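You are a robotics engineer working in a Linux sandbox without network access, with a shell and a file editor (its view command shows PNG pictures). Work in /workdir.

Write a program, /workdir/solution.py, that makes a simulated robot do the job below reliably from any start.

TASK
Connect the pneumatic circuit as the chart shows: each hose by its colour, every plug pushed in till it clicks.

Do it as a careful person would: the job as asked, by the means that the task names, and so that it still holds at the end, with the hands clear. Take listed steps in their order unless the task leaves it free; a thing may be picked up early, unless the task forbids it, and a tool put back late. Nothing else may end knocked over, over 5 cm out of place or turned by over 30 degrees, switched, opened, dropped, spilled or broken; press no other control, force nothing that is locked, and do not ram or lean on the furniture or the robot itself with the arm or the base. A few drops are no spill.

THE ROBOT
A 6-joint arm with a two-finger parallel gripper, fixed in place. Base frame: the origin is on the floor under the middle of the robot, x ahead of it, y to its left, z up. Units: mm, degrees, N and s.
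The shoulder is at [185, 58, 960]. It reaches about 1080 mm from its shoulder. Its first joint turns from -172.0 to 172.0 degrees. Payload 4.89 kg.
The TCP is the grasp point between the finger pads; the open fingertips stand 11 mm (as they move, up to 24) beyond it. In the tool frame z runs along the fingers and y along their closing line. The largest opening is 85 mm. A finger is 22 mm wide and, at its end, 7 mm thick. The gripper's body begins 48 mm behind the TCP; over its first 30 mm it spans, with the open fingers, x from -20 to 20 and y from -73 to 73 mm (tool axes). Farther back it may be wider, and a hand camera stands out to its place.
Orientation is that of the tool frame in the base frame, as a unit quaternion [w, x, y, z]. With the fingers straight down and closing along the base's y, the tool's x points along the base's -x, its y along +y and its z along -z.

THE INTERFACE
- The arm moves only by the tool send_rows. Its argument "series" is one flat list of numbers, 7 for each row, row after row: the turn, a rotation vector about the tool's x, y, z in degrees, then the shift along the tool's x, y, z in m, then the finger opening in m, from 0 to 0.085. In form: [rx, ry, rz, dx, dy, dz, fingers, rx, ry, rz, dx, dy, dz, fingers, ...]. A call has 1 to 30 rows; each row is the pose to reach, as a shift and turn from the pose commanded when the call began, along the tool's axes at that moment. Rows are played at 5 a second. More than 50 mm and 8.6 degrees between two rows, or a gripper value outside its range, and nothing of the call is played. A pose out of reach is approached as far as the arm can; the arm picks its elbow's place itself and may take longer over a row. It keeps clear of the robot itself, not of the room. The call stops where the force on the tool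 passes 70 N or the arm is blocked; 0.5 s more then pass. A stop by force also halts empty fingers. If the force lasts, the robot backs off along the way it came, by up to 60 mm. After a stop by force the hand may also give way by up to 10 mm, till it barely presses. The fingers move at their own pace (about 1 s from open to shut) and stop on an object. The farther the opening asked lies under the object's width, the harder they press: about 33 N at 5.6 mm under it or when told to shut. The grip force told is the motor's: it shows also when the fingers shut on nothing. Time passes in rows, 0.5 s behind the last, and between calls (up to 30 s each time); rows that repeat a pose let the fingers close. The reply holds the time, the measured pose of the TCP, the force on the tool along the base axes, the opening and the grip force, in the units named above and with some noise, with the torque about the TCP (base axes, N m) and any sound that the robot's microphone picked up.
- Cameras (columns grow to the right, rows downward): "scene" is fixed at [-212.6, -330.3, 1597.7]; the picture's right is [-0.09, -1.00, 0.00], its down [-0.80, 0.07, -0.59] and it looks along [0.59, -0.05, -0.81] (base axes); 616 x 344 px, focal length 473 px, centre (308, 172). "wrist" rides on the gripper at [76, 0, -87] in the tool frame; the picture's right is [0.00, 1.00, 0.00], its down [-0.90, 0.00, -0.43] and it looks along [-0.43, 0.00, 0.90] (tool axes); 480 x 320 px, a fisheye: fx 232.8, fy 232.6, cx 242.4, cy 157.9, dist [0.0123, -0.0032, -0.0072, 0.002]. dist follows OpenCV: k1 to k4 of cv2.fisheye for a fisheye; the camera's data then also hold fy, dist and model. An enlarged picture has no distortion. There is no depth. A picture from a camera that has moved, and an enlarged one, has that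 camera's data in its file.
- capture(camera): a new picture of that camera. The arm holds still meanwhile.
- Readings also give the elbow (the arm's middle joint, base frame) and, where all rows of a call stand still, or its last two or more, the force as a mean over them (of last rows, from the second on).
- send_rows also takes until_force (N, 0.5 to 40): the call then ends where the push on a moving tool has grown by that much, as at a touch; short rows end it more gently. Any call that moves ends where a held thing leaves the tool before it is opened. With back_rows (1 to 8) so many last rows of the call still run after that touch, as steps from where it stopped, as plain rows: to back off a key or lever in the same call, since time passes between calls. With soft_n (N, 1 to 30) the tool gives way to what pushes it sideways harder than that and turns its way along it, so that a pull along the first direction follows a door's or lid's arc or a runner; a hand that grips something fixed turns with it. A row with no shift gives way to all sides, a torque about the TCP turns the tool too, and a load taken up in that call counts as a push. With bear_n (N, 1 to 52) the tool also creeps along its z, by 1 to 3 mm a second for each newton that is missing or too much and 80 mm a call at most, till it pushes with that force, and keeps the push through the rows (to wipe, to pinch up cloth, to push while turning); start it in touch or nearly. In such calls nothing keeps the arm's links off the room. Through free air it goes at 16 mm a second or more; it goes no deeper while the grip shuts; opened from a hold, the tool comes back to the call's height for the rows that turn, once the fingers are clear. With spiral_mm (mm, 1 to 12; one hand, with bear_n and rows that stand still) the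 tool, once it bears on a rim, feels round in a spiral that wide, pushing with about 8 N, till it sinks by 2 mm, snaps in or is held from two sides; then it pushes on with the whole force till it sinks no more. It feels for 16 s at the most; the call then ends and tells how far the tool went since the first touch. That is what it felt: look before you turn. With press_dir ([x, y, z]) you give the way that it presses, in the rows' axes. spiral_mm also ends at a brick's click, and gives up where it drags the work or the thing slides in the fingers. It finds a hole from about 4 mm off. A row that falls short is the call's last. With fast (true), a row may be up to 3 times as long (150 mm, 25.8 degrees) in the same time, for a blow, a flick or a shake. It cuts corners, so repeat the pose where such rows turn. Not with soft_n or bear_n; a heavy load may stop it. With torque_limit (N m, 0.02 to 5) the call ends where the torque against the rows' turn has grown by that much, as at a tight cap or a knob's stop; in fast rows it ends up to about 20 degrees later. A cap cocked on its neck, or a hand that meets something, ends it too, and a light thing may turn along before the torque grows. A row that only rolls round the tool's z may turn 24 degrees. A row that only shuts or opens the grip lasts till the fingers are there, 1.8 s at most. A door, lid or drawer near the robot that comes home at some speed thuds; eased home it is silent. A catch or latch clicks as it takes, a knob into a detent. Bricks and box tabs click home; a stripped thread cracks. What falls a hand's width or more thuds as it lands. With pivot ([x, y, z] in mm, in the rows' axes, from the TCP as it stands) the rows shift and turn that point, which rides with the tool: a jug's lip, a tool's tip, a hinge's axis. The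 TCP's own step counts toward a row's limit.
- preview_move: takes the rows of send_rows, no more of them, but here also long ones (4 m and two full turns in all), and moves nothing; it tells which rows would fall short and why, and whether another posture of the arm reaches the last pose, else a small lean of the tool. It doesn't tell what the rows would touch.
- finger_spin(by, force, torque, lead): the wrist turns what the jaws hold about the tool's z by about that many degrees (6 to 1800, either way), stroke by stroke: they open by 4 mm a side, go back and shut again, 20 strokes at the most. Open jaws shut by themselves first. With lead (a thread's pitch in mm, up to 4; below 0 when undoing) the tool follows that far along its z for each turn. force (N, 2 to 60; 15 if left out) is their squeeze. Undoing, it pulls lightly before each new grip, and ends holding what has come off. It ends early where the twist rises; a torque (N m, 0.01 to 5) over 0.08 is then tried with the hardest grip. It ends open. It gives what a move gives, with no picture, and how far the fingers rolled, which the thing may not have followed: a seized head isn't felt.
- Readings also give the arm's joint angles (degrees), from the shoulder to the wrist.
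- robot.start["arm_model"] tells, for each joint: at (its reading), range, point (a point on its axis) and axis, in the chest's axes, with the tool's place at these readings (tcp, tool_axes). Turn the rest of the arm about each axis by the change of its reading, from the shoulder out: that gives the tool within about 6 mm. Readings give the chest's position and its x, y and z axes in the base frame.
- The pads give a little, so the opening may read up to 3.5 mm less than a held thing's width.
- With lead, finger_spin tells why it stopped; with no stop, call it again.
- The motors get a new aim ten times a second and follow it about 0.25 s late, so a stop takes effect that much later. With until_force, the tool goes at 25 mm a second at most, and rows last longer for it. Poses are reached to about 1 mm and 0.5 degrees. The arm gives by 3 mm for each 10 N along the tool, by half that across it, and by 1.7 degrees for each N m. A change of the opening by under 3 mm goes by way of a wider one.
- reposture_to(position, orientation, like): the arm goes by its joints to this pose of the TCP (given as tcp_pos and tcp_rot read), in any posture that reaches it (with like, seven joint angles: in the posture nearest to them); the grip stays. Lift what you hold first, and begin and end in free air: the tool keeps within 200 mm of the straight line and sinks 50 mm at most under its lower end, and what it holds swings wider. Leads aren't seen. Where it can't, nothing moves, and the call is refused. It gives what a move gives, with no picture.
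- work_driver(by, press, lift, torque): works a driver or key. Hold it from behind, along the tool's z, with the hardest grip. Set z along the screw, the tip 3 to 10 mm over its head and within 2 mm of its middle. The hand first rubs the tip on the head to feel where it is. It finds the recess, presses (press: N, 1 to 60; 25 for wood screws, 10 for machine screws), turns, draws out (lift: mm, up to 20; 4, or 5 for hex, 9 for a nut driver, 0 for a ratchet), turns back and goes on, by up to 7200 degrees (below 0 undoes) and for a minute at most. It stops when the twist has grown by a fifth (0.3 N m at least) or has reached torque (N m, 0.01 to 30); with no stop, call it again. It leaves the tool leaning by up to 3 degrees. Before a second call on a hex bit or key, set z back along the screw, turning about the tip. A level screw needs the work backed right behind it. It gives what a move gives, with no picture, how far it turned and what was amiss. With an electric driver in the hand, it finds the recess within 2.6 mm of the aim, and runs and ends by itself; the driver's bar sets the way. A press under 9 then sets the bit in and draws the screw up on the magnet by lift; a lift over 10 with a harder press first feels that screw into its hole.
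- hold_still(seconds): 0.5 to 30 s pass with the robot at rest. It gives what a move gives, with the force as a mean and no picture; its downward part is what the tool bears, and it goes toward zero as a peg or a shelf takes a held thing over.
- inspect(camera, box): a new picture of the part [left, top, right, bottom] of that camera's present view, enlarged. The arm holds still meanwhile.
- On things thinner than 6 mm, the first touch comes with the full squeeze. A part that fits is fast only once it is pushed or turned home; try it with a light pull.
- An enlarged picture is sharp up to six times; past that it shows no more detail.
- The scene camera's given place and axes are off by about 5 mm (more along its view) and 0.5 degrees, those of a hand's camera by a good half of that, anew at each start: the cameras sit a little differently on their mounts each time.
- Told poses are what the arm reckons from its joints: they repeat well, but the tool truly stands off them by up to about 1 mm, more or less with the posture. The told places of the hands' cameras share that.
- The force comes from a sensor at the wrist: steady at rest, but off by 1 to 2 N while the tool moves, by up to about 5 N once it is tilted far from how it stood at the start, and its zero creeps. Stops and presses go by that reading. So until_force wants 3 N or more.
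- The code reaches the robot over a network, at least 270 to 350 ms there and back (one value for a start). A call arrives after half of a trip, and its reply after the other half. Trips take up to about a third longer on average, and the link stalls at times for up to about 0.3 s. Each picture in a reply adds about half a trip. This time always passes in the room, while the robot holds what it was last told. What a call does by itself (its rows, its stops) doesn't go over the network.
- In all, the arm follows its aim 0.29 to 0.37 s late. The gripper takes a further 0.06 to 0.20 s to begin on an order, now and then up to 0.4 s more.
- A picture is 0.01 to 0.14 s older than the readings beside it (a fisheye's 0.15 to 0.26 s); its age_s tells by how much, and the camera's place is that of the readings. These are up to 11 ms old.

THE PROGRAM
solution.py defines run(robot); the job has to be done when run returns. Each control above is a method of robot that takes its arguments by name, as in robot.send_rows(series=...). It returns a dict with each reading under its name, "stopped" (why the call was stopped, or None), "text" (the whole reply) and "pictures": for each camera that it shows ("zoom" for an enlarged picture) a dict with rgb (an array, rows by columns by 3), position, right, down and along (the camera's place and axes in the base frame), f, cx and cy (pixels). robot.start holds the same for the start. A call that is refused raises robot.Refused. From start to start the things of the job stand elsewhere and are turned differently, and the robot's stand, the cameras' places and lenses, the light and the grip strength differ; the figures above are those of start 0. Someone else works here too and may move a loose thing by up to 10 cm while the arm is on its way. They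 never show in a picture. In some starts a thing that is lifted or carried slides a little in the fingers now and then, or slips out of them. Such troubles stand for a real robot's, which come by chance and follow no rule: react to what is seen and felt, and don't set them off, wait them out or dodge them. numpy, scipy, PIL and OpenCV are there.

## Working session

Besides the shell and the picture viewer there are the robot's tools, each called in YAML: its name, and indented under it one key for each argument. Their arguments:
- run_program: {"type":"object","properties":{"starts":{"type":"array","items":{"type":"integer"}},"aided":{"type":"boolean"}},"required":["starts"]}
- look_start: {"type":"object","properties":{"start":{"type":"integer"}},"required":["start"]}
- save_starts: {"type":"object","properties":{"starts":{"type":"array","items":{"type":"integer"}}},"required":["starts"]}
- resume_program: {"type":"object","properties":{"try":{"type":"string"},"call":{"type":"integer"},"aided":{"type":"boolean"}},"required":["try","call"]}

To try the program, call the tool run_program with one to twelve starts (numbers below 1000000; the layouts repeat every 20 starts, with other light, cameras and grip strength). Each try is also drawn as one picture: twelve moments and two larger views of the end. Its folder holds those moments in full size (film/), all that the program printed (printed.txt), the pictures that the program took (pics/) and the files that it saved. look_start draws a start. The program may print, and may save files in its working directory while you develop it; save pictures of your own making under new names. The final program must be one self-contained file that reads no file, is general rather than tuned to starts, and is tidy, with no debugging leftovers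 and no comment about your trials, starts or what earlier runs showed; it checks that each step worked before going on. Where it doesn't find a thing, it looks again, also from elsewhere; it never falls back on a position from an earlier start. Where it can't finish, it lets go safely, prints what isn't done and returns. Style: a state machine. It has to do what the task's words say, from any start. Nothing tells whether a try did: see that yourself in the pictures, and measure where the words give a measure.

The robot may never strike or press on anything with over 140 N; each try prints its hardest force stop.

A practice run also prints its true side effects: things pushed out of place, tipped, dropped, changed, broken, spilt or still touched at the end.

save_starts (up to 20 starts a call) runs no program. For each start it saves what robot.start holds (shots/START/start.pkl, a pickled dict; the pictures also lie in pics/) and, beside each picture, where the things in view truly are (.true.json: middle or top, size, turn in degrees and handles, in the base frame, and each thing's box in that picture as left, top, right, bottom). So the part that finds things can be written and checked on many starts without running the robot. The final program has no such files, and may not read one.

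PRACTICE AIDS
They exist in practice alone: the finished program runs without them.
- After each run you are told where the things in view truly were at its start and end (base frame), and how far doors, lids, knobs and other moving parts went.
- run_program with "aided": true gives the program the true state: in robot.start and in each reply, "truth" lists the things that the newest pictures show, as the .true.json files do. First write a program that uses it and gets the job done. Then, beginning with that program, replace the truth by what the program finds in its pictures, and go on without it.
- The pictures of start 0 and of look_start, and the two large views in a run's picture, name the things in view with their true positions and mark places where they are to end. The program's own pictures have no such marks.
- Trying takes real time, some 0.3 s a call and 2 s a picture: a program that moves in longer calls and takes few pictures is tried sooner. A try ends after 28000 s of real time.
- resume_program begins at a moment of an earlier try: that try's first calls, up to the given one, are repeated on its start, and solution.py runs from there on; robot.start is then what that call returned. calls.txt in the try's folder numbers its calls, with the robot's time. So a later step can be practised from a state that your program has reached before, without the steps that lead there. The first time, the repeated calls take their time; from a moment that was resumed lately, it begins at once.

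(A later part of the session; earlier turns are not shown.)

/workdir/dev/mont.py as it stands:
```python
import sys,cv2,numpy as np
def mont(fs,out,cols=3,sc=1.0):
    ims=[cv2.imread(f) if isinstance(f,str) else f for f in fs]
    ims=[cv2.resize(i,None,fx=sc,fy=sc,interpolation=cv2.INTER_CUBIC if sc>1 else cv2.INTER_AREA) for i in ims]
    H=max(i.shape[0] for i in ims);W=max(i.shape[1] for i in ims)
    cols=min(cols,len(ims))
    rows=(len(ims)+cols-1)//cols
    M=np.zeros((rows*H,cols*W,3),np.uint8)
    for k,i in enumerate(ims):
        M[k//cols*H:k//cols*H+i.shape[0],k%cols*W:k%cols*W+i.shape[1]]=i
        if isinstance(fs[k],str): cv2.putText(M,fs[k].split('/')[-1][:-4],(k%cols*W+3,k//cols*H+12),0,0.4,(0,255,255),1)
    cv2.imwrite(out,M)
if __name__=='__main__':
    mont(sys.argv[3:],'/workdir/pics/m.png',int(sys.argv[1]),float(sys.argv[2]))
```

```bash
cd /workdir/dev; cat p2_sight.py
```

```text
def read_chart(view):
    """The chart's pose, and the two ports that it gives each colour (None where that is unclear)."""
    scale = view.scale(CHART_PLACE)
    dots = [blobs(cv2.erode((view.likeness(colour, scale) > 0.5).astype(np.uint8), disc(8 * scale)),
                  2, 150 * scale ** 2)[0][:12] for colour in COLOURS]
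    pose, count = match_pattern(view, np.vstack(dots), CHART_DOTS, [0.0], 12.0)
    if count < 5 or abs(pose[3]) > 60:
        return None, None
    patches = view.project(placed(CHART_DOTS, pose))[:, None] + 3 * scale * level(np.arange(0, 360, 45.0))[:, :2]
    votes = np.array([sample(view.likeness(colour, scale), patches).mean(1) for colour in COLOURS])
    circuit = {colour: [port for port, vote in zip(PORTS, votes.T) if vote.argmax() == k and vote[k] > 0.4]
               for k, colour in enumerate(COLOURS)}
    return pose, circuit if all(len(ports) == 2 for ports in circuit.values()) else None


# ---------------------------------------------------------------- hoses and plugs

@dataclass(eq=False)
class Plug:
    """A plug by the middle of its body and the direction of its tip."""
    centre: np.ndarray
    axis: np.ndarray
    colour: str = ""
    score: float = 0.0

    @staticmethod
    def seated_in(port):
        return Plug(PORTS[port] + PLUG_FACE * UP, -UP)

    def at(self, along):
        return self.centre + np.multiply.outer(along, self.axis)

    def distance(self, points):
        along = np.clip((points - self.centre) @ self.axis, -15, 11)
        return norm(points - self.at(along)) - PLUG_RADIUS


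def plug_probes():
    """Places (along, across) in a plug's outline, weighted by whether its colour belongs there."""
    groups = [(1.0, (-10, -5, 0, 5, 9), (-5, 0, 5)), (0.3, (-23, -26, -29), (0,)),
              (-0.7, (-10, -5, 0, 5, 9), (-9.5, 9.5)), (-0.3, (16,), (-5.5, 5.5)),
              (-0.3, (-19,), (-6.5, 6.5)), (-0.3, (19, 23, 26, 29), (0,))]
    return np.array([(a, b, weight / len(along) / len(across)) for weight, along, across in groups
                     for a in along for b in across]).T


def plug_scores(views, maps, centres, axes):
    """How well plugs at these places would fit the pictures; about 1 is a good fit."""
    along, across, weights = plug_probes()
    scores = []
    for view, likeness in zip(views, maps):
        side = unit(np.cross(axes, centres - view.pos))
        points = centres[..., None, :] + along[:, None] * axes[..., None, :] + across[:, None] * side[..., None, :]
        scores.append(sample(likeness, view.project(points)) @ weights)
    return np.mean(scores, 0)


def plug_outline(axis, side, onward):
    """Points on a plug's outline, from its middle, and the outward directions there."""
    rim = np.cross(axis, side)
    rim *= np.sign(rim @ onward)
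    points, outward = [], []
    for out in (side, -side):
        for along, radius in [*((along, 6.85) for along in range(-9, 10, 3)), (-17.3, 4.5), (-23, 1.9)]:
            points.append(along * axis + radius * out)
            outward.append(out)
        points.append(-12.5 * axis + 5.7 * out)
        outward.append(unit(out - 0.8 * onward))
        for across in (3.8, 4.6, 5.4):
            points.append(PLUG_FACE * axis + across * out + np.sqrt(6.6 ** 2 - across ** 2) * rim)
            outward.append(onward)
    return np.array(points), np.array(outward)


def outline_shift(view, likeness, centre, axis, span):
    """The shift and the new side direction that lay a plug's outline on the edges within a span of it.

    Edges are those of the likeness or, without one, the sharp edges of the picture itself.
    """
    sight = unit(centre - view.pos)
    side = unit(np.cross(axis, sight))
    onward = np.cross(sight, side)
    points, outward = plug_outline(axis, side, onward)
    steps = np.linspace(-span, span, 25)
    lines = view.project(centre + points + steps[:, None, None] * outward)
    if likeness is None:
        change = norm(np.gradient(np.sqrt(view.colours(lines)), axis=0))
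    else:
        change = np.maximum(0, -np.gradient(sample(likeness, lines), axis=0))
    offsets = steps @ change ** 4 / ((change ** 4).sum(0) + 1e-12)
    trust = weights = ramp(change.sum(0), 0.05, 0.3) * view.contains(lines[12])
    effect = np.column_stack([outward @ side, outward @ onward, (outward * np.cross(sight, points)).sum(1)])
    for _ in range(5):
        x = np.linalg.solve(effect.T * weights @ effect + 0.02 * np.eye(3), effect.T * weights @ offsets)
        weights = trust / (1 + ((effect @ x - offsets) / (0.25 * span)) ** 2)
    return x[0] * side + x[1] * onward, unit(side + x[2] * onward)


def refine_plug(views, maps, centre, axis):
    """The middle and axis of a plug that agree with its outline in all the views."""
    for span, guides in ((3.0, maps), (3.0, maps), (2.2, [None] * len(maps)), (1.4, [None] * len(maps))):
        shifts, sides = np.swapaxes([outline_shift(*seen, centre, axis, span) for seen in zip(views, guides)], 0, 1)
        sights = unit([centre - view.pos for view in views])
        centre = centre + np.linalg.solve((len(views) + 0.002) * np.eye(3) - sights.T @ sights, shifts.sum(0))
        axis = unit(np.linalg.solve(sides.T @ sides + 0.01 * np.eye(3), axis))
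    return centre, axis


def fit_plug(views, maps, colour, centre, axis):
    """The plug near a guess, with a score for how well it fits."""
    plug = Plug(*refine_plug(views, maps, centre, axis), colour)
    plug.score = plug_scores(views, maps, plug.centre, plug.axis) + 0.4 * (ferrule_shine(views, plug) - 1)
    if abs(plug.axis[2]) < 0.12 and plug.centre[2] < ground_height(plug.centre) + PLUG_RADIUS + 2:
        plug.axis = level(heading_of(plug.axis))
    return plug


def ferrule_shine(views, plug):
    """0 to 1: how clearly the metal ferrule stands out behind the plug's body."""
    shine = []
    for view in views:
        across = np.outer([-3, -1.5, 0, 1.5, 3], unit(np.cross(plug.axis, plug.centre - view.pos)))
        ferrule, body = view.colours(view.project(plug.at([-17.3, -11])[:, None] + across)).min(-1).mean(-1)
        shine.append(ramp(ferrule / (body + 0.02), 1.2, 1.9))
    return np.mean(shine)


def hose_points(views, maps, scale):
    """Points on the middle lines of what all views show in one colour, and the radius there."""
    radii = [cv2.distanceTransform((m > 0.5).astype(np.uint8), cv2.DIST_L2, 5) / scale for m in maps]
    ridges = [0.7 * cv2.GaussianBlur(m, (0, 0), scale) + 0.3 * cv2.GaussianBlur(m, (0, 0), 4 * scale) for m in maps]
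    crest = (radii[0] > 0.9) & (radii[0] < 11) & (radii[0] + 0.75 / scale > cv2.dilate(radii[0], disc(3)))
    pixels = np.argwhere(crest)[:, ::-1]
    pixels = pixels[np.unique(pixels // (2 * scale), axis=0, return_index=True)[1]]
    points = views[0].on_level(pixels, np.arange(-9, 170, 1.5)[:, None])
    seen = [view.project(points) for view in views]
    match = np.min([sample(ridge, at) * view.contains(at) for view, ridge, at in zip(views, ridges, seen)][1:], 0)
    rays = views[0].rays(pixels)
    above = free_run(views[0].pos, rays) - norm(points - views[0].pos)
    worth = np.minimum(match, 1.1 * sample(ridges[0], pixels)) + 0.2 * match + 0.25 * (above < 16) - 2 * (above < -6)
    best = worth.argmax(0), np.arange(len(pixels))
    radius = np.median([sample(r, at[best]) for r, at in zip(radii, seen)], 0)
    good = match[best] > 0.4
    return points[best][good], radius[good]


def is_fixture(points, colour):
    """Which of the points of a colour belong to the bench and not to a hose."""
    x, y, z = points.T
    fixed = (x < WALL) | (x > TABLE_RIGHT - 3) | (y < TABLE_FRONT - 5) | (box_distance(points, *CLUTTER[1]) < 0)
    if colour == "blue":
        offsets = points[:, None] - PORT_PLACES
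        fixed |= ((norm(offsets[..., :2]) < 11) & (offsets[..., 2] < 5)).any(1)
    if colour == "red":
        fixed |= box_distance(points, *BOXES[3]) < 3
    if colour == "orange":
        fixed |= box_distance(points, *BOXES[1]) < 2
    if colour == "black":
        fixed |= np.min([box_distance(points, *box) for box in BOXES], 0) < 4
    return fixed


def find_hose(views, colour, target):
    """Points along the hose of a colour, and its plugs, as far as all the views show them."""
    scale = views[0].scale(target)
    maps = [view.likeness(colour, scale) for view in views]
    points, radius = hose_points(views, maps, scale)
    loose = ~is_fixture(points, colour)
    points, radius = points[loose], radius[loose]
    seeds = points[radius > 4.2][np.argsort(-radius[radius > 4.2])]
    directions = np.array([-UP] + [unit(level(heading) + np.tan(np.radians(rise)) * UP)
                                   for heading in np.arange(0, 360, 12.0) for rise in (-65, -40, -20, 0, 25)])
    plugs = []
    for _ in range(10):
        if len(seeds) == 0:
            break
        centres = seeds[0] + np.arange(-8, 9, 4.0)[:, None, None] * directions
        scores = plug_scores(views, maps, centres, directions)
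        shift, k = np.unravel_index(scores.argmax(), scores.shape)
        keep = norm(seeds - seeds[0]) > 8
        if scores.max() > 0.45:
            plug = fit_plug(views, maps, colour, centres[shift, k], directions[k])
            if plug.score > 0.55 and not is_fixture(plug.centre[None], colour)[0]:
                plugs.append(plug)
                keep &= plug.distance(seeds) > 2
        seeds = seeds[keep]
    crowded = cKDTree(points).query_ball_point(points, 8.0, return_length=True) >= 4
    return points[crowded], distinct(plugs)


def distinct(plugs):
    """The plugs without those that overlap a better fit, the best first."""
    kept = []
    for plug in sorted(plugs, key=lambda plug: -plug.score):
        if all(norm((other.centre - plug.centre) * [1, 1, 0.3]) > 12 for other in kept):
            kept.append(plug)
    return kept


def looks_empty(views, port):
    """Whether the views show the port's blue ring around an open hole."""
    circles = PORTS[port] + np.array([6.7, 2.5])[:, None, None] * level(np.arange(0, 360, 20.0))
    ring, hole = np.median([(sample(view.tint("blue"), view.project(circles)) > 0.3).mean(1) for view in views], 0)
    return ring > 0.6 and hole < 0.4
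```

```bash
cd /workdir/dev; cat p3_room.py p4_plan.py
```

```text
# ---------------------------------------------------------------- room

def hand_balls(jaws):
    """The hand as balls (x, y, z, radius) in the tool frame; the fingertips come first."""
    tips = [(x, 3.5, z, 3.5) for x in (-8, 0, 8) for z in (21, 14, 7)]
    finger = [(0, 9, 12, 7), (0, 10, -1, 10), (0, 11, -16, 11), (0, 14, -35, 18), (0, 15, -58, 21)]
    balls = [(x, side * (jaws / 2 + y), z, r) for x, y, z, r in tips + finger for side in (-1, 1)]
    body = [(0, 0, -72, 26), (0, 0, -102, 40), (0, 0, -130, 40), (-44, 0, -106, 20), (-44, 0, -124, 20)]
    camera = [(80, 0, -94, 21), (66, 0, -114, 14), (50, 0, -126, 14)]
    return np.array(balls + body + camera, float)


FINGERTIPS, FINGERS = 18, 24  # so many of the first balls


class Room:
    """What is known of the things on the bench, and how near the arm comes to them."""

    def __init__(self, arm):
        self.arm = arm
        self.chart = None
        self.hoses = {colour: np.empty((0, 3)) for colour in COLOURS}
        self.plugs = []
        self.seated = {}

    def chart_distance(self, points):
        if self.chart is None:
            return box_distance(points, np.array([-240, 250, 0]), np.array([430, 500, 265]))
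        local = (points - self.chart[:3]) @ turn(self.chart[3] * UP)
        return np.maximum(box_distance(local, *CHART_BOX), local @ np.cross([1, 0, 0], CHART_SLOPE))

    def distance(self, points):
        """From the table, the board, the wall, the chart and the rest that must not be touched."""
        near = np.minimum(points[..., 2], np.minimum(points[..., 0] - WALL, self.chart_distance(points) - 8))
        for low, high in [*BOXES, *CLUTTER]:
            near = np.minimum(near, box_distance(points, low, high))
        for port in self.seated:
            near = np.minimum(near, Plug.seated_in(port).distance(points))
        return near

    def balls(self, pos, axes, jaws):
        """Middles and radii of the balls that make up hand, wrist and forearm, for many poses."""
        hand = hand_balls(jaws)
        middles, radii = [pos[..., None, :] + hand[:, :3] @ np.swapaxes(axes, -1, -2)], [hand[:, 3]]
        _, links = self.arm.solve(pos, axes)
        for name, count in (("wrist 3", 3), ("wrist 2", 3), ("wrist 1", 3), ("forearm", 7)):
            start, end, radius = links[name]
            middles.append(np.linspace(start, end, count, axis=-2))
            radii.append(np.full(count, radius))
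        return np.nan_to_num(np.concatenate(middles, -2), nan=-1000.0), np.concatenate(radii)

    def gaps(self, pos, axes, jaws):
        middles, radii = self.balls(pos, axes, jaws)
        return self.distance(middles) - radii

    def allows(self, pos, axes, jaws, gap=5.0):
        return (self.gaps(pos, axes, jaws).min(-1) > gap) & (self.arm.ease(pos, axes) > 0)

    def update(self, views, target, covers):
        """Replaces what is known of the hoses where covers(points) holds by what the views show."""
        def wanted(points):
            return covers(points) & (self.chart_distance(points) > 6)

        self.plugs = [plug for plug in self.plugs if not covers(plug.centre)]
        for colour in COLOURS:
            points, plugs = find_hose(views, colour, target)
            old = self.hoses[colour]
            self.hoses[colour] = np.vstack([old[~covers(old)], points[wanted(points)]])
            self.plugs += [plug for plug in plugs if wanted(plug.centre)]
        seated = [Plug.seated_in(port) for port in self.seated]
        self.plugs = [plug for plug in distinct(self.plugs) if all(other.distance(plug.centre) > 5 for other in seated)]
        for colour, points in self.hoses.items():
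            for plug in self.plugs + seated:
                points = points[plug.distance(points) > (7 if colour == "black" else 2)]
            self.hoses[colour] = points
        shadows = cKDTree(self.hose_cloud(but="black")).query(self.hoses["black"])[0] < 8
        self.hoses["black"] = self.hoses["black"][~shadows]

    def hose_cloud(self, but):
        """Points on all hoses and loose plugs but those of one colour."""
        return np.vstack([points for colour, points in self.hoses.items() if colour != but]
                         + [plug.at(np.arange(-20, 21, 5.0)) for plug in self.plugs if plug.colour != but])

    def brushes(self, pos, axes, jaws, cloud):
        """0 to 1 for each of the arm's balls: how far it runs into the hoses of the cloud."""
        middles, radii = self.balls(pos, axes, jaws)
        return ramp(cKDTree(cloud).query(middles, distance_upper_bound=60)[0] - radii, 3, -3)

    def way(self, poses, **manner):
        """Rows that lead through the poses, by way of the air over the board if the straight way is barred."""
        arm = self.arm
        (here, now), (there, then) = arm.aim, poses[0]
        halfway = attitude((arm.angles(here, now)[0] + arm.angles(there, then)[0]) / 2)
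        detours = [[]]
        for height in (TRAVEL_HEIGHT, 300.0, 400.0):
            start, end, hub = (np.maximum(p, [-np.inf, -np.inf, height]) for p in (here, there, HUB))
            detours += [[(start, now), (end, then)], [(start, now), (hub, halfway), (end, then)],
                        [(start, now), (hub, now), (hub, then), (end, then)]]
        gap = min(15.0, *(self.gaps(*pose, arm.jaws).min() - 2 for pose in [arm.aim, *poses]))
        ease = min(0.0, arm.ease(here, now) - 1)
        for detour in detours:
            places, attitudes = arm.route(detour + poses, **manner)
            if self.gaps(places, attitudes, arm.jaws).min() > gap and arm.ease(places, attitudes).min() > ease:
                return places, attitudes
        raise Setback("there is no clear way")

    def viewpoints(self, target, distance, twist=0.0):
        """Three poses from which the camera looks down on the target, as steeply as the arm allows."""
        spread = 0.21 * distance * level(twist + np.array([15.0, 135.0, 255.0]))
        for share in np.linspace(0, 1, 21):
            middle = (1 - share) * (target + distance * UP) + share * (HUB + 160 * UP + 100 * level(FRONT))
            poses = [viewpoint(target, eye, FRONT) for eye in middle + spread]
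            if all(self.allows(*pose, 85.0, 25.0) for pose in poses):
                return poses
        raise Setback("the camera cannot get there")


# ---------------------------------------------------------------- planning

FINGER_CORNER = np.array([-11.0, 0.0, 24.0])  # the corner of the pads that is lowest in a slanted grasp
SLANT_COSTS = {45: 0.0, 52: 0.6, 38: 0.6, 30: 2.0}
RELEASE_JAWS = 24.0
HANGING_DROP = 292.0  # from the tip of a plug held upright down to the tip of the one that hangs from it
HANGING_CLEAR = 135.0  # height at which a hanging plug passes over everything on the board
LAYING_RUN = 65.0  # straight stretch laid behind a plug's middle, which gives it its direction


@dataclass
class Grasp:
    plug: Plug
    held: Plug  # the same plug in the tool frame
    axes: np.ndarray
    jaws: float
    cost: float

    @property
    def pos(self):
        return self.plug.centre - self.axes @ self.held.centre


@dataclass
class Plan:
    grasp: Grasp
    port: str
    heading: float  # the side of the port that the hand is on
    spot: Plug  # where the hose's other plug is to be laid, or None if that is seated
    cost: float
    poses: list = None


def held_at(slant):
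    """A plug in the tool frame, gripped by fingers that slant toward its tip; the tip stands out."""
    cos, sin = np.cos(np.radians(slant)), np.sin(np.radians(slant))
    axis, down = np.array([cos, 0, sin]), np.array([-sin, 0, cos])
    return Plug(FINGER_CORNER + (22 * cos - 8.3) * axis - 6.3 * down, axis)


def upright(held, tip, heading):
    """The tool pose that has the held plug's tip at a place and pointing down."""
    axes = attitude(heading, -angle_between(held.axis, UP))
    return tip - axes @ held.at(PLUG_TIP), axes


def segment_distance(points, start, end):
    """Level distance of points from stretches."""
    along, offset = (end - start)[..., :2], (points - start)[..., :2]
    share = np.clip((offset * along).sum(-1) / (norm(along) ** 2 + 1e-9), 0, 1)
    return norm(offset - share[..., None] * along)


def grasps_for(room, plug):
    """The best grasp of a plug for each slant that has one."""
    own = room.hoses[plug.colour]
    cloud = np.vstack([room.hose_cloud(but=plug.colour), own[segment_distance(own, plug.at(25), plug.at(-50)) > 8]])
    rise = 90 - angle_between(plug.axis, UP)
    rolls = np.array([0, -10, 10, -25, 25, -45, 45] + [-90, 90, -135, 135, 180] * int(rise < -50), float)
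    found = []
    for slant, slant_cost in SLANT_COSTS.items():
        held = held_at(slant)
        axes = turn(np.outer(rolls, plug.axis)) @ attitude(heading_of(plug.axis), slant + rise)
        pos = plug.centre - axes @ held.centre
        options = []
        for jaws, jaws_cost in ((25.0, 0.0), (19.0, 0.7)):
            descent = pos + np.multiply.outer([0, 8, 20, 45, 90, 160], UP)[:, None]
            gaps = room.gaps(descent, axes, jaws).min(0)
            clear = (gaps[:, :FINGERTIPS].min(1) > -1.5) & (gaps[:, FINGERTIPS:].min(1) > 2)
            clear &= room.arm.ease(descent, axes).min(0) > 0
            cost = slant_cost + jaws_cost + np.minimum(np.abs(rolls) / 15, 2) + ramp(gaps[:, FINGERS:].min(1), 10, 2)
            middles, radii = room.balls(pos, axes, jaws)
            for other in room.plugs:
                if other is not plug:
                    cost += 8 * ramp((other.distance(middles) - radii).min(1), 1, -3)
            brushes = np.maximum(room.brushes(descent[:3], axes, jaws, cloud).max(0), room.brushes(pos, axes, 10, cloud))
            cost += 5 * brushes[:, :FINGERTIPS].max(1) + 0.2 * brushes[:, FINGERTIPS:].sum(1)
            options += [Grasp(plug, held, axes[k], jaws, cost[k]) for k in np.flatnonzero(clear)]
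        found += sorted(options, key=lambda grasp: grasp.cost)[:1]
    return found


def heading_costs(room, grasp, port, headings):
    """The cost of plugging in with the hand on each of these sides of the port."""
    pos, axes = upright(grasp.held, PORTS[port] - (PLUG_TIP - PLUG_FACE) * UP, headings)
    stops = np.array([pos, pos + 40 * UP, pos + 120 * UP, pos - 35 * axes[..., 2]])
    gap = room.gaps(stops, axes, RELEASE_JAWS)[..., FINGERS:].min((0, 2))
    ease = room.arm.ease(stops, axes).min(0)
    brushes = room.brushes(stops[:2], axes, RELEASE_JAWS, room.hose_cloud(but=grasp.plug.colour)).max(0).sum(1)
    twist = room.arm.solve(pos, axes)[0][:, 5] - room.arm.solve(grasp.pos, grasp.axes)[0][5]
    cost = 0.7 * brushes + ramp(gap, 12, 4) + 2 * ramp(ease, 15, 0) + np.abs(twist) / 150
    return np.where((gap > 4) & (ease > 0), cost, np.inf)


def laying_spots(room, colour, anchor, reach, open_ports):
    """Clear level places for a plug on a hose that runs to the anchor, with their costs, the best first."""
    x, y, heading = (a.ravel() for a in np.meshgrid(np.arange(-255, 530, 20.0), np.arange(-55, 200, 20.0),
                                                    np.arange(-180, 180, 20.0)))
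    centres, axes = np.column_stack([x, y, 0 * x]), level(heading)
    centres[:, 2] = ground_height(centres) + PLUG_RADIUS
    bends = centres - LAYING_RUN * axes
    onward = (anchor - bends) * [1, 1, 0]
    cost = np.abs(norm(onward) - reach) / 25 + (angle_between(onward, -axes) / 55) ** 2
    around = centres[:, None] + 38 * level(np.arange(0, 360, 30.0))
    flat = (ground_height(around) == ground_height(centres)[:, None]).all(1)
    keep = flat & (norm(onward) < reach + 25) & (cost < 6)
    centres, axes, bends, heading, cost = (a[keep] for a in (centres, axes, bends, heading, cost))
    cost += 5 * ramp(cKDTree(room.hose_cloud(but=colour)[:, :2]).query(centres[:, :2])[0], 55, 10)
    wider = centres[:, None] + 60 * level(np.arange(0, 360, 30.0))
    cost += 3 * (ground_height(wider) != ground_height(centres)[:, None]).mean(1)
    for port in open_ports:
        cost += 4 * ramp(segment_distance(PORTS[port], bends, anchor), 55, 15)
    for stray in (-25, 0, 25):
        tool = attitude(heading + stray, 42.0)
        pos = centres - tool @ held_at(42).centre
        cost += 2.0 * ((room.gaps(pos, tool, 25.0)[:, FINGERS:].min(1) < 3) | (room.arm.ease(pos, tool) < 0))
    return [(Plug(centres[k], axes[k]), cost[k]) for k in np.argsort(cost)[:25]]


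def laying_places(spot, drop):
    """Where to lead a hose that hangs down by the drop, so that its plug comes to lie on the spot."""
    touch = spot.at(PLUG_TIP) + (drop - PLUG_RADIUS) * UP
    return [touch + 30 * spot.axis + rise * UP for rise in (HANGING_CLEAR - spot.centre[2], 30)] + [
        touch - (LAYING_RUN + PLUG_TIP) * (spot.axis + UP)]


def carrying_poses(plan, partner, open_ports):
    """The poses that take a gripped plug to above its port, with the hose kept off the open ports."""
    grasp, port = plan.grasp, PORTS[plan.port]
    lifted = grasp.pos + 130 * UP
    if plan.spot is not None:
        tips = [np.r_[grasp.plug.at(-70)[:2], HANGING_DROP + HANGING_CLEAR]]
        tips += [place + 30 * level(plan.heading) for place in laying_places(plan.spot, HANGING_DROP)]
    else:
        middle, span = (port + PORTS[partner]) / 2, port - PORTS[partner]
        sides = [sign * unit(np.cross(span, UP)) for sign in (1, -1)]
        side = min(sides, key=lambda side: sum(norm(PORTS[other] - middle - 65 * side) < 85 for other in open_ports)
                   - 0.1 * side @ unit(grasp.plug.centre - middle))
        tips = [port + np.sqrt(max(190 ** 2 - span @ span, 100 ** 2)) * side - 0.2 * span + 90 * UP]
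    return [(lifted, grasp.axes)] + [upright(grasp.held, tip, plan.heading) for tip in tips + [port + 70 * UP]]


def plans_for(room, plug, ports):
    """Ways to bring a loose plug into one of the two ports of its hose, the best first."""
    headings = np.arange(-180, 180, 15.0)
    free = [port for port in ports if port not in room.seated]
    grasps = grasps_for(room, plug)
    plans = []
    for port in free if grasps else []:
        partner, = set(ports) - {port}
        others = [other for other in PORTS if other != port and other not in room.seated]
        ends = laying_spots(room, plug.colour, PORTS[port], 175, others) if partner in free else [(None, 0.0)]
        for grasp in grasps:
            costs = heading_costs(room, grasp, port, headings) + grasp.cost
            for spot, spot_cost in ends:
                trail = (grasp.plug.centre if spot is None else spot.at(-LAYING_RUN)) - PORTS[port]
                total = costs + spot_cost + 3 * ramp(np.abs(wrap(headings - heading_of(trail))), 110, 30)
                plans += [Plan(grasp, port, headings[k], spot, total[k]) for k in np.argsort(total)[:3]]
    for plan in sorted((plan for plan in plans if plan.cost < np.inf), key=lambda plan: plan.cost)[:150]:
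        partner, = set(ports) - {plan.port}
        plan.poses = carrying_poses(plan, partner, [port for port in PORTS if port not in [*ports, *room.seated]])
        if room.allows(*map(np.array, zip(*plan.poses)), 14.0, 15.0).all():
            yield plan
```

```bash
cd /workdir/dev; cat p5_job.py hooks.py off.py
```

```text
# ---------------------------------------------------------------- the job

BOARD_MIDDLE = np.array([115.0, 90.0, 54.0])
CALIBRATION_EYES = [(115, -20, 440), (-100, 0, 300), (115, -170, 290), (330, 0, 300), (115, -10, 260)]
ZONES = [((-165, 70, 0), -np.inf, -45), ((125, 75, 40), -45, 295), ((435, 70, 0), 295, np.inf)]
PROBES = [(0, 0), (2.5, 0), (-2.5, 0), (5, 0), (-5, 0), (1.3, 2.5), (-1.3, 2.5), (1.3, -2.5), (-1.3, -2.5)]


class Job:
    """The state machine: each state is a method that returns the next one."""

    def __init__(self, robot):
        self.robot = robot
        self.arm = Arm(robot)
        self.room = Room(self.arm)
        self.circuit = {}
        self.target = None  # the loose plug in question
        self.plan = None
        self.setbacks = 0

    def go(self, *poses, jaws=None, **manner):
        self.arm.play(*self.room.way(list(poses), **manner), jaws)

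    def look(self, target, distance, radius, covers):
        """Looks at a place from three sides and notes the hoses and plugs there."""
        views = []
        for pose in self.room.viewpoints(target, distance, twist=40.0 * self.setbacks):
            self.go(pose, jaws=85.0)
            views.append(self.arm.zoom(target, radius))
        self.room.update(views, target, covers)
        return views

    def loose_plugs(self, colour):
        missing = sum(port not in self.room.seated for port in self.circuit[colour])
        return [plug for plug in self.room.plugs if plug.colour == colour][:missing]

    def best_plan(self, plugs):
        plans = [next(plans_for(self.room, plug, self.circuit[plug.colour]), None) for plug in plugs]
        return min(filter(None, plans), key=lambda plan: plan.cost - 3 * plan.grasp.plug.score, default=None)

    def find_board(self):
        arm = self.arm
        for camera in ("wrist", "scene"):
            view = arm.capture(camera)
            closer = (arm.enlarge(camera, *hint) for hint in board_hints(view))
            for pose in map(board_pose, itertools.chain([view], closer)):
                if pose is not None:
                    arm.shift_frame(pose[:3], pose[3])
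                    return self.calibrate
        raise Setback("the board is not in view")

    def calibrate(self):
        """Measures the board's place and the camera's mounting from several sides."""
        views = []
        for eye in np.array(CALIBRATION_EYES, float):
            pose = viewpoint(BOARD_MIDDLE, eye, heading_of(eye - BOARD_MIDDLE))
            if self.room.allows(*pose, 85.0, 15.0):
                self.go(pose)
                views.append(self.arm.zoom(BOARD_MIDDLE - [0, 20, 0], 170))
        pose, self.arm.camera_error, count = fit_board(views)
        self.arm.shift_frame(pose[:3], pose[3])
        log("calibrate", count, self.arm.origin, self.arm.yaw, self.arm.camera_error)
        return self.study_chart

    def study_chart(self):
        self.go(viewpoint(CHART_PLACE, np.array([100.0, -20.0, 400.0]), FRONT), jaws=85.0)
        self.room.chart, self.circuit = read_chart(self.arm.zoom(CHART_PLACE, 270))
        log("chart", self.room.chart, self.circuit)
        return self.survey

    def survey(self):
        room = self.room
        zones = ZONES if self.arm.pos[0] < BOARD_MIDDLE[0] else ZONES[::-1]
        for middle, left, right in zones:
            views = self.look(np.array(middle, float), 420, 205, lambda p: (left <= p[..., 0]) & (p[..., 0] < right))
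            for port in list(room.seated):
                if left < PORTS[port][0] < right and looks_empty(views, port):
                    log("!! empty again", port)
                    del room.seated[port]
        return self.choose

    def choose(self):
        for colour in COLOURS:
            if any(port not in self.room.seated for port in self.circuit[colour]):
                plan = self.best_plan(self.loose_plugs(colour))
                if plan:
                    self.target = plan.grasp.plug
                    return self.examine
                log("!! no plan", colour, len(self.loose_plugs(colour)))
        return None

    def examine(self):
        """Looks closely at the plug and plans its way into a port."""
        place, colour = self.target.centre, self.target.colour
        self.look(place, 280, 100, lambda p: norm((p - place)[..., :2]) < 75)
        plugs = [plug for plug in self.loose_plugs(colour) if norm((plug.centre - place)[:2]) < 75]
        self.plan = self.best_plan(plugs)
        if self.plan is None:
            raise Setback(f"no {colour} plug lies ready where it was expected")
        return self.pick_up

    def pick_up(self):
        arm, grasp = self.arm, self.plan.grasp
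        plug = grasp.plug
        self.go((np.r_[grasp.pos[:2], TRAVEL_HEIGHT], grasp.axes), (grasp.pos + 25 * UP, grasp.axes), jaws=grasp.jaws)
        view = arm.zoom(plug.centre, 45)
        seen = fit_plug([view], [view.likeness(plug.colour, view.scale(plug.centre))], plug.colour, plug.centre, plug.axis)
        log("pregrasp", round(seen.score, 2), (seen.centre - plug.centre) @ np.array([plug.axis, grasp.axes[:, 1], UP]).T, angle_between(seen.axis, plug.axis))
        if seen.score < 0.3:
            raise Setback(f"the {plug.colour} plug has moved")
        plug.centre[:2] = seen.centre[:2]
        if plug.centre[2] < ground_height(plug.at(-7)) + PLUG_RADIUS + 2.5:
            arm.slide(grasp.pos + 3.5 * UP, pace=8)
            if arm.slide(grasp.pos - 4 * UP, pace=0.8, until_force=3.5):
                log("touch", arm.pos - grasp.pos, arm.force)
                arm.slide(np.r_[grasp.pos[:2], arm.pos[2] + 1.2], rest=1)
            else:
                log("no touch", arm.pos - grasp.pos, arm.force)
                arm.slide(grasp.pos, rest=1)
        else:
            arm.slide(grasp.pos, pace=3, until_force=6)
        arm.slide(arm.aim[0], rest=2, jaws=0.0)
        log("closed", arm.opening, arm.reply["grip_force"], arm.force, arm.pos - grasp.pos)
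        if abs(arm.opening - 2 * PLUG_RADIUS) > 1.5:
            raise Setback(f"the fingers did not close on the {plug.colour} plug")
        arm.zoom(arm.pos + arm.axes @ grasp.held.at(5), 36)
        return self.carry

    def carry(self):
        self.arm.play(*self.arm.route(self.plan.poses, pace=30.0, blend=5))
        return self.plug_in

    def plug_in(self):
        arm, plan = self.arm, self.plan
        held, port = plan.grasp.held, PORTS[plan.port]
        flush, _ = upright(held, port, plan.heading)
        arm.slide(flush + 8 * UP, pace=12, rest=2)
        arm.zoom(arm.pos + arm.axes @ held.at(5), 36)
        idle = arm.force[2]
        for back, aside in PROBES:
            aim = flush + back * level(plan.heading) + aside * level(plan.heading + 90)
            arm.slide(aim + 3 * UP, rest=1)
            arm.slide(aim - 5.5 * UP, pace=2, rest=2)
            log("probe", back, aside, flush[2] - arm.pos[2], arm.force[2] - idle)
            if flush[2] - arm.pos[2] > 2.2:
                for _ in range(8):
                    arm.slide(arm.aim[0] - 2 * UP, pace=1.1, rest=2)
                    log("  push", flush[2] - arm.pos[2], arm.force - idle * UP, arm.reply.get("heard"))
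                    if "snap" in str(arm.reply.get("heard")):
                        return self.withdraw
                    if arm.force[2] - idle > 19:
                        break
            arm.slide(aim + 3 * UP, pace=4)
        raise Setback(f"the plug did not click into {plan.port}")

    def withdraw(self):
        arm, plan = self.arm, self.plan
        arm.slide(arm.pos, rest=1)
        arm.slide(arm.aim[0], jaws=RELEASE_JAWS)
        arm.zoom(arm.pos + arm.axes @ plan.grasp.held.at(5), 36)
        back = arm.aim[0] - 35 * arm.axes[:, 2]
        arm.play(*arm.route([(back, arm.aim[1]), (np.r_[back[:2], TRAVEL_HEIGHT + 40], attitude(plan.heading, -10.0))], pace=15.0))
        self.room.seated[plan.port] = plan.grasp.plug.colour
        self.room.plugs = [plug for plug in self.room.plugs if plug.colour != plan.grasp.plug.colour]
        self.room.hoses[plan.grasp.plug.colour] = np.empty((0, 3))
        if plan.spot is None:
            return self.survey
        self.target = Plug(plan.spot.centre, plan.spot.axis, plan.grasp.plug.colour)
        return self.examine

    def recover(self):
        arm = self.arm
        arm.slide(arm.aim[0], jaws=max(arm.jaws, RELEASE_JAWS))
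        arm.slide(np.maximum(arm.aim[0], [-np.inf, -np.inf, TRAVEL_HEIGHT]))
        return self.survey


def run(robot):
    job = Job(robot)
    state = job.find_board
    while state and job.setbacks < 4:
        try:
            trace(job, state)
            state = state()
        except Setback as setback:
            print("setback:", setback)
            log("!! setback", setback)
            job.setbacks += 1
            state = job.recover
    print("seated:", sorted(job.room.seated))


# ---- development hooks
import pickle as _pk, time as _time
np.set_printoptions(precision=1,suppress=True,linewidth=200)
_LOG=[]; _ST=[]
def log(*a):
    _LOG.append('%d '%len(_REC.log)+' '.join('%.2f'%x if isinstance(x,(float,np.floating)) else str(x) for x in a))
def trace(job,state):
    a=job.arm; n=state.__name__
    if n=='pick_up':
        p=job.plan; g=p.grasp
        log('PLAN t=%d'%a.reply['time'],g.plug.colour,g.plug.centre,'hd %.0f rise %.0f sc %.2f slant %.0f jaws %.0f gcost %.1f'%(heading_of(g.plug.axis),90-angle_between(g.plug.axis,UP),g.plug.score,90-angle_between(g.held.axis,UP),g.jaws,g.cost),'->',p.port,'h %.0f cost %.1f'%(p.heading,p.cost),*(['spot',p.spot.centre,'%.0f'%heading_of(p.spot.axis)] if p.spot else []))
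    pl=lambda q: None if q is None else (q.centre.copy(),q.axis.copy(),q.colour,q.score)
    p=job.plan
    _ST.append(dict(i=len(_REC.log),state=n,hoses=dict(job.room.hoses),plugs=[pl(q) for q in job.room.plugs],seated=dict(job.room.seated),chart=job.room.chart,aim=a.aim,target=pl(job.target),
        plan=p and dict(plug=pl(p.grasp.plug),held=pl(p.grasp.held),port=p.port,heading=p.heading,spot=pl(p.spot))))
    _pk.dump((a.origin,a.yaw,a.camera_error,_ST),open('cal.pkl','wb'))
class _Rec:
    def __init__(s, robot):
        s._r=robot; s.start=robot.start; s.Refused=robot.Refused; s.log=[]
    def __getattr__(s,n):
        f=getattr(s._r,n)
        def g(**kw):
            d=f(**kw); s.log.append((n,kw,d))
            if d.get('heard') and 'snap' not in str(d['heard']): log('!! heard',d['heard'])
            return d
        return g
_run=run
def run(robot):
    global _REC
    _REC=r=_Rec(robot)
    try: _run(r)
    finally:
        open('log.txt','w').write('\n'.join(_LOG)+'\n')
        open('log.pkl','wb').write(_pk.dumps((robot.start,r.log)))
import pickle,time,glob,sys,os
for f in sorted(glob.glob('/workdir/dev/p[0-9]_*.py')): exec(compile(open(f).read(),f,'exec'))
from mont import mont
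np.set_printoptions(precision=2,suppress=True,linewidth=200)
class R: pass
def load(run):
    st,log=pickle.load(open(f'/workdir/runs/{run}/log.pkl','rb')); r=R(); r.start=st
    return Arm(r),log
def pics(log): return [(n,kw,list(d['pictures'].values())[0],d) for n,kw,d in log if d.get('pictures')]
def bgr(v): return v.rgb[:,:,::-1].copy()
def loadc(run):
    a,log=load(run); o,y,e=pickle.load(open(f'/workdir/runs/{run}/cal.pkl','rb'))[:3]; a.shift_frame(o,y); a.camera_error=e
    return a,log
def tob(a,p): return turn(-a.yaw*UP)@(np.array(p)-a.origin)
def tplugs(a,d): return [(t['name'].split()[0],tob(a,t['centre']),t['tilt'],wrap(t['yaw']+270-a.yaw)) for t in d.get('truth',[]) or [] if t['name'].endswith('plug')]
CB=dict(red=(255,0,255),blue=(255,255,0),orange=(0,255,0),black=(0,255,255))
def draw(im,v,c,pts,plugs):
    for p,z in zip(v.project(pts),pts[:,2]-ground_height(pts)): cv2.circle(im,tuple(p.round().astype(int)),0 if z<12 else 1,CB[c],-1)
    for pl in plugs:
        a,b=v.project(pl.at(np.array([-21,21.]))).round().astype(int); cv2.arrowedLine(im,tuple(a),tuple(b),(255,255,255),1,tipLength=.25); cv2.putText(im,'%.2f'%pl.score,tuple(b),0,.4,(0,0,255))
def states(run): return pickle.load(open(f'/workdir/runs/{run}/cal.pkl','rb'))[3]
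def vw(a,e): return a.view(list(e[2]['pictures'].values())[0],e[1]['camera'])
def at(a,lg,i):
    a.note([d for n,kw,d in lg[:i+1] if 'tcp_pos' in d][-1])
def label(im,t): cv2.putText(im,t,(4,22),0,.75,(0,255,255),2); return im
```

```bash
cd /workdir; ls; ls runs; cat dev/t16.py dev/t17.py dev/t18.py dev/t19.py dev/t15.py dev/t11.py dev/mont.py; cat dev/e9.py; ls runs/010_start0 | head -30
```

```text
dev
pics
runs
shots
solution.py
start0
002_start12
003_start0
004_start18
005_start18
006_start18
007_start18
008_start1
008_start11
008_start12
008_start14
008_start16
008_start17
008_start3
008_start5
008_start6
008_start9
009_start1
009_start12
009_start14
009_start5
009_start6
009_start9
010_start0
010_start12
010_start3
010_start9
011_start0
012_start3
exec(open('off.py').read())
ims=[]; np.set_printoptions(precision=1)
for run in sys.argv[1:]:
    a,lg=loadc(run); S=states(run)
    for k,st in enumerate(S):
        if st['state']!='plug_in': continue
        i0=S[k-1]['i']-1; i1=[i for i in range(st['i'],len(lg)) if lg[i][0]=='inspect'][0]; p=st['plan']; o=[]
        held=Plug(*p['held'])
        for i in (i0,i1):
            at(a,lg,i); c=a.pos+a.axes@held.centre; T=[t for t in tplugs(a,lg[i][2]) if norm(t[1]-c)<20]
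            F=a.axes@np.array([held.axis,[0,1,0],np.cross(held.axis,[0,1,0])]).T
            o+=[(T[0][1]-c)@F,T[0][2]] if T else [None]
        print(run,i1,p['plug'][2],p['port'],*o)
        ims.append(label(bgr(vw(a,lg[i1]))[:,100:380].copy(),run[9:]+' %d'%i1))
mont(ims,'../pics/m.png',10,0.7)
exec(open('off.py').read())
ims=[]; np.set_printoptions(precision=1)
for run in sys.argv[1:]:
    a,lg=loadc(run); S=states(run)
    for k,st in enumerate(S):
        if st['state']!='carry': continue
        p=st['plan']; q=Plug(*p['plug']); held=Plug(*p['held']); F=np.array([q.axis,np.cross(UP,q.axis),UP]).T
        I=[i for i in range(S[k-1]['i'],st['i']) if lg[i][0]=='inspect']; o=[]
        for i in I:
            T=[t for t in tplugs(a,lg[i][2]) if norm(t[1]-q.centre)<20]; o.append((T[0][1]-q.centre)@F)
        at(a,lg,I[-1]); o.append((a.pos+a.axes@held.centre-q.centre)@F); o.append(attitude_angles(a.axes)-[heading_of(q.axis),0,0])
        if S[k+1]['state']=='plug_in':
            i1=[i for i in range(S[k+1]['i'],len(lg)) if lg[i][0]=='inspect'][0]; at(a,lg,i1); h=p['heading']
            G=np.array([level(h),level(h+90),UP]).T; tip=a.pos+a.axes@held.at(21)
            v=vw(a,lg[i1]); m=(v.tint('blue')>0.3); m[int(v.project(tip)[1]):]=0; b=blobs(cv2.morphologyEx(m.astype(np.uint8),cv2.MORPH_CLOSE,disc(31)),500)[0]
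            o+=['| tip',(tip-PORTS[p['port']])@G,attitude_angles(a.axes)-[h,0,0],'ring',(v.on_level(b[0],PORTS[p['port']][2])-PORTS[p['port']])@G[:,:2] if len(b) else None]
        print(run[9:],I[0],p['plug'][2][:3],*o)
a,lg=loadc('010_start9')
for i in range(84,92): print(i,lg[i][2]['text'].replace('\n',' | ')[:330])
exec(open('off.py').read())
np.set_printoptions(precision=2); ims=[]
for run in ['010_start9','010_start0']:
    a,lg=loadc(run); S=states(run)
    for k,st in enumerate(S):
        if st['state']!='carry': continue
        p=st['plan']; q=Plug(*p['plug']); held=Plug(*p['held'])
        I=[i for i in range(S[k-1]['i'],st['i']) if lg[i][0]=='inspect']; o=[]
        for i in I:
            at(a,lg,i); pic=lg[i][2]['pictures']['zoom']; o.append(a.axes.T@(tob(a,pic['position'])-a.pos))
            v=vw(a,lg[i]); im=bgr(v)
            for s_ in (21,11,-11,-21):
                for P in v.project(q.at(s_)+np.outer([-7,0,7],a.axes[:,1])): cv2.circle(im,tuple(P.round().astype(int)),2,(0,255,0),-1)
            for y in (-1,1): cv2.circle(im,tuple(v.project(a.pos+a.axes@[11,y*a.opening/2,23.7]).round().astype(int)),2,(255,0,255),-1)
            if I[0] in (85,351,398,298,342): ims.append(label(im[:,100:380].copy(),str(i)))
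        print(I[0],'%.0f'%heading_of(q.axis),*o,pic.get('age_s'))
mont(ims[:10],'../pics/m.png',10,0.7)
exec(open('off.py').read())
import collections
np.set_printoptions(precision=2)
for run in ['010_start9','010_start0','010_start3','010_start12']:
    a,lg=loadc(run); M=[];b=[];G=collections.defaultdict(list)
    for i,(n,kw,d) in enumerate(lg):
        if n=='inspect' and kw['camera']=='wrist' and i>3:
            at(a,lg,i); pic=d['pictures']['zoom']; M.append(np.hstack([a.axes,np.eye(3)])); b.append(tob(a,pic['position'])-a.pos)
            v=View(pic,a.origin,a.yaw,np.zeros(6)); G[tuple(kw['box'])].append((a.axes,v.axes))
    M=np.vstack(M);b=np.concatenate(b); x=np.linalg.lstsq(M,b,rcond=None)[0]; print(run,'tool',x[:3],'world',x[3:],'rms',(M@x-b).std().round(2),'cal',a.camera_error)
    def f(e):
        r=[]
        for g in G.values():
            if len(g)>2:
                R=Rotation.from_matrix([A.T@turn(-e)@V for A,V in g]); r.append((R.mean().inv()*R).as_rotvec(degrees=True).ravel())
        return np.concatenate(r)
    r=least_squares(f,np.zeros(3)); print('   rot world',r.x,'rms',f(np.zeros(3)).std().round(3),r.fun.std().round(3))
    for box,g in sorted(G.items(),key=lambda t:-len(t[1]))[:1]: print('   ',box,Rotation.from_matrix([A.T@turn(-r.x)@V for A,V in g]).mean().as_matrix().T.round(3).tolist())
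print({k:v for k,v in pic.items() if k!='rgb'})
exec(open('off.py').read())
CIR={'orange': ['B', 'PULL'], 'black': ['OUT', 'PUSH'], 'blue': ['A', 'IN'], 'red': ['AIR', 'P']}
np.set_printoptions(precision=0)
for s in (1,5,6,9,12,14):
    a,lg=loadc(f'009_start{s}'); room=Room(a)
    P=[p for p in pics(lg) if p[1]['camera']=='wrist'][-22:]
    room.chart=read_chart(a.view(P[0][2]))[0]; P=P[1:]
    for g,(m,l,r) in enumerate(ZONES):
        vs=[a.view(p[2]) for p in P[3*g:3*g+3]]; room.update(vs,np.array(m,float),lambda p:(l<=p[...,0])&(p[...,0]<r))
        if g==1: em=sum(looks_empty(vs,p) for p in PORTS)
    print(s,em,{c:len(p) for c,p in room.hoses.items()})
    for q in room.plugs:
        t0=time.time(); p=next(plans_for(room,q,CIR[q.colour]),None)
        if s in(6,14) or p is None: print('  ',q.colour,q.centre,'%.0f %.0f %.2f'%(heading_of(q.axis),90-angle_between(q.axis,UP),q.score),'%.1fs'%(time.time()-t0),p and (p.port,p.heading,round(p.cost,1),round(p.grasp.cost,1),p.spot.centre,round(heading_of(p.spot.axis))))
exec(open('off.py').read())
ims=[]
for s in (1,5,6,9,12,14):
    a,log=loadc(f'009_start{s}')
    P=[p for p in pics(log) if p[1]['camera']=='wrist'][-21:]
    T={(c,tuple(p)):(c,p,t,h) for x in P for c,p,t,h in tplugs(a,x[3])}.values()
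    print('start',s)
    for g in range(7):
        vs=[a.view(p[2]) for p in P[3*g:3*g+3]]; tg=vs[0].on_level(np.array([240,240.]),20); im=bgr(vs[0]); t0=time.time(); o=[]
        for c in COLOURS:
            pts,pl=find_hose(vs,c,tg); draw(im,vs[0],c,pts,pl)
            for q in pl:
                t=min(T,key=lambda t:norm(t[1]-q.centre)); e=q.centre-t[1]
                (c=='black' or g>2) and q.centre[1]<240 and o.append('%s %.2f e%.1f z%.1f h%.0f t%.0f'%(c[:3],q.score,norm(e[:2]),q.centre[2],wrap(heading_of(q.axis)-t[3]),np.degrees(np.arcsin(q.axis[2]))))
        print(' ',g,'%.1fs'%(time.time()-t0),' | '.join(o))
        if s in (5,14,12) and g in (0,1,2,5,6): ims.append(im)
mont(ims,'../pics/m.png',5,0.83)
import sys,cv2,numpy as np
def mont(fs,out,cols=3,sc=1.0):
    ims=[cv2.imread(f) if isinstance(f,str) else f for f in fs]
    ims=[cv2.resize(i,None,fx=sc,fy=sc,interpolation=cv2.INTER_CUBIC if sc>1 else cv2.INTER_AREA) for i in ims]
    H=max(i.shape[0] for i in ims);W=max(i.shape[1] for i in ims)
    cols=min(cols,len(ims))
    rows=(len(ims)+cols-1)//cols
    M=np.zeros((rows*H,cols*W,3),np.uint8)
    for k,i in enumerate(ims):
        M[k//cols*H:k//cols*H+i.shape[0],k%cols*W:k%cols*W+i.shape[1]]=i
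        if isinstance(fs[k],str): cv2.putText(M,fs[k].split('/')[-1][:-4],(k%cols*W+3,k//cols*H+12),0,0.4,(0,255,255),1)
    cv2.imwrite(out,M)
if __name__=='__main__':
    mont(sys.argv[3:],'/workdir/pics/m.png',int(sys.argv[1]),float(sys.argv[2]))

def run(robot):
    arm=Arm(robot); arm.shift_frame(np.array([611.4269482526272, -194.03589298248676, 740.0787728482949]),-135.06030847903784); arm.jaws=0
    def say(t): print(t,arm.pos.round(1),arm.force.round(1),arm.opening,arm.reply['grip_force'],arm.reply.get('heard'))
    def pic():
        e=robot.inspect(camera='wrist',box=[182,127,302,247]); print([((turn(-arm.yaw*UP)@(t['centre']-arm.origin)).round().tolist(),t['tilt']) for t in e['truth'] if t['name']=='blue hose plug'])
    arm.slide(arm.aim[0]+3.5*UP,rest=2); say('unload'); arm.aim=arm.pos,arm.axes; pic()
    arm.slide(arm.aim[0],jaws=19); pic()
    away=unit(arm.axes[:,2]*[1,1,0]); corner=arm.pos+arm.axes@[11,0,24]; print(corner)
    goal=PORTS['A']+(21-5+14.5)*UP+0.7*away
    arm.slide(arm.aim[0]+goal-corner,pace=5,rest=1); say('up'); pic()
    arm.slide(arm.aim[0],jaws=0,rest=2); say('closed'); pic()
    for k in range(12):
        arm.slide(arm.aim[0]-2*UP,pace=1.1,rest=2); say('push')
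        if arm.force[2]>26: break
    pic()
cal.pkl
calls.txt
film
film.png
log.pkl
log.txt
pics
printed.txt
solution.py
```

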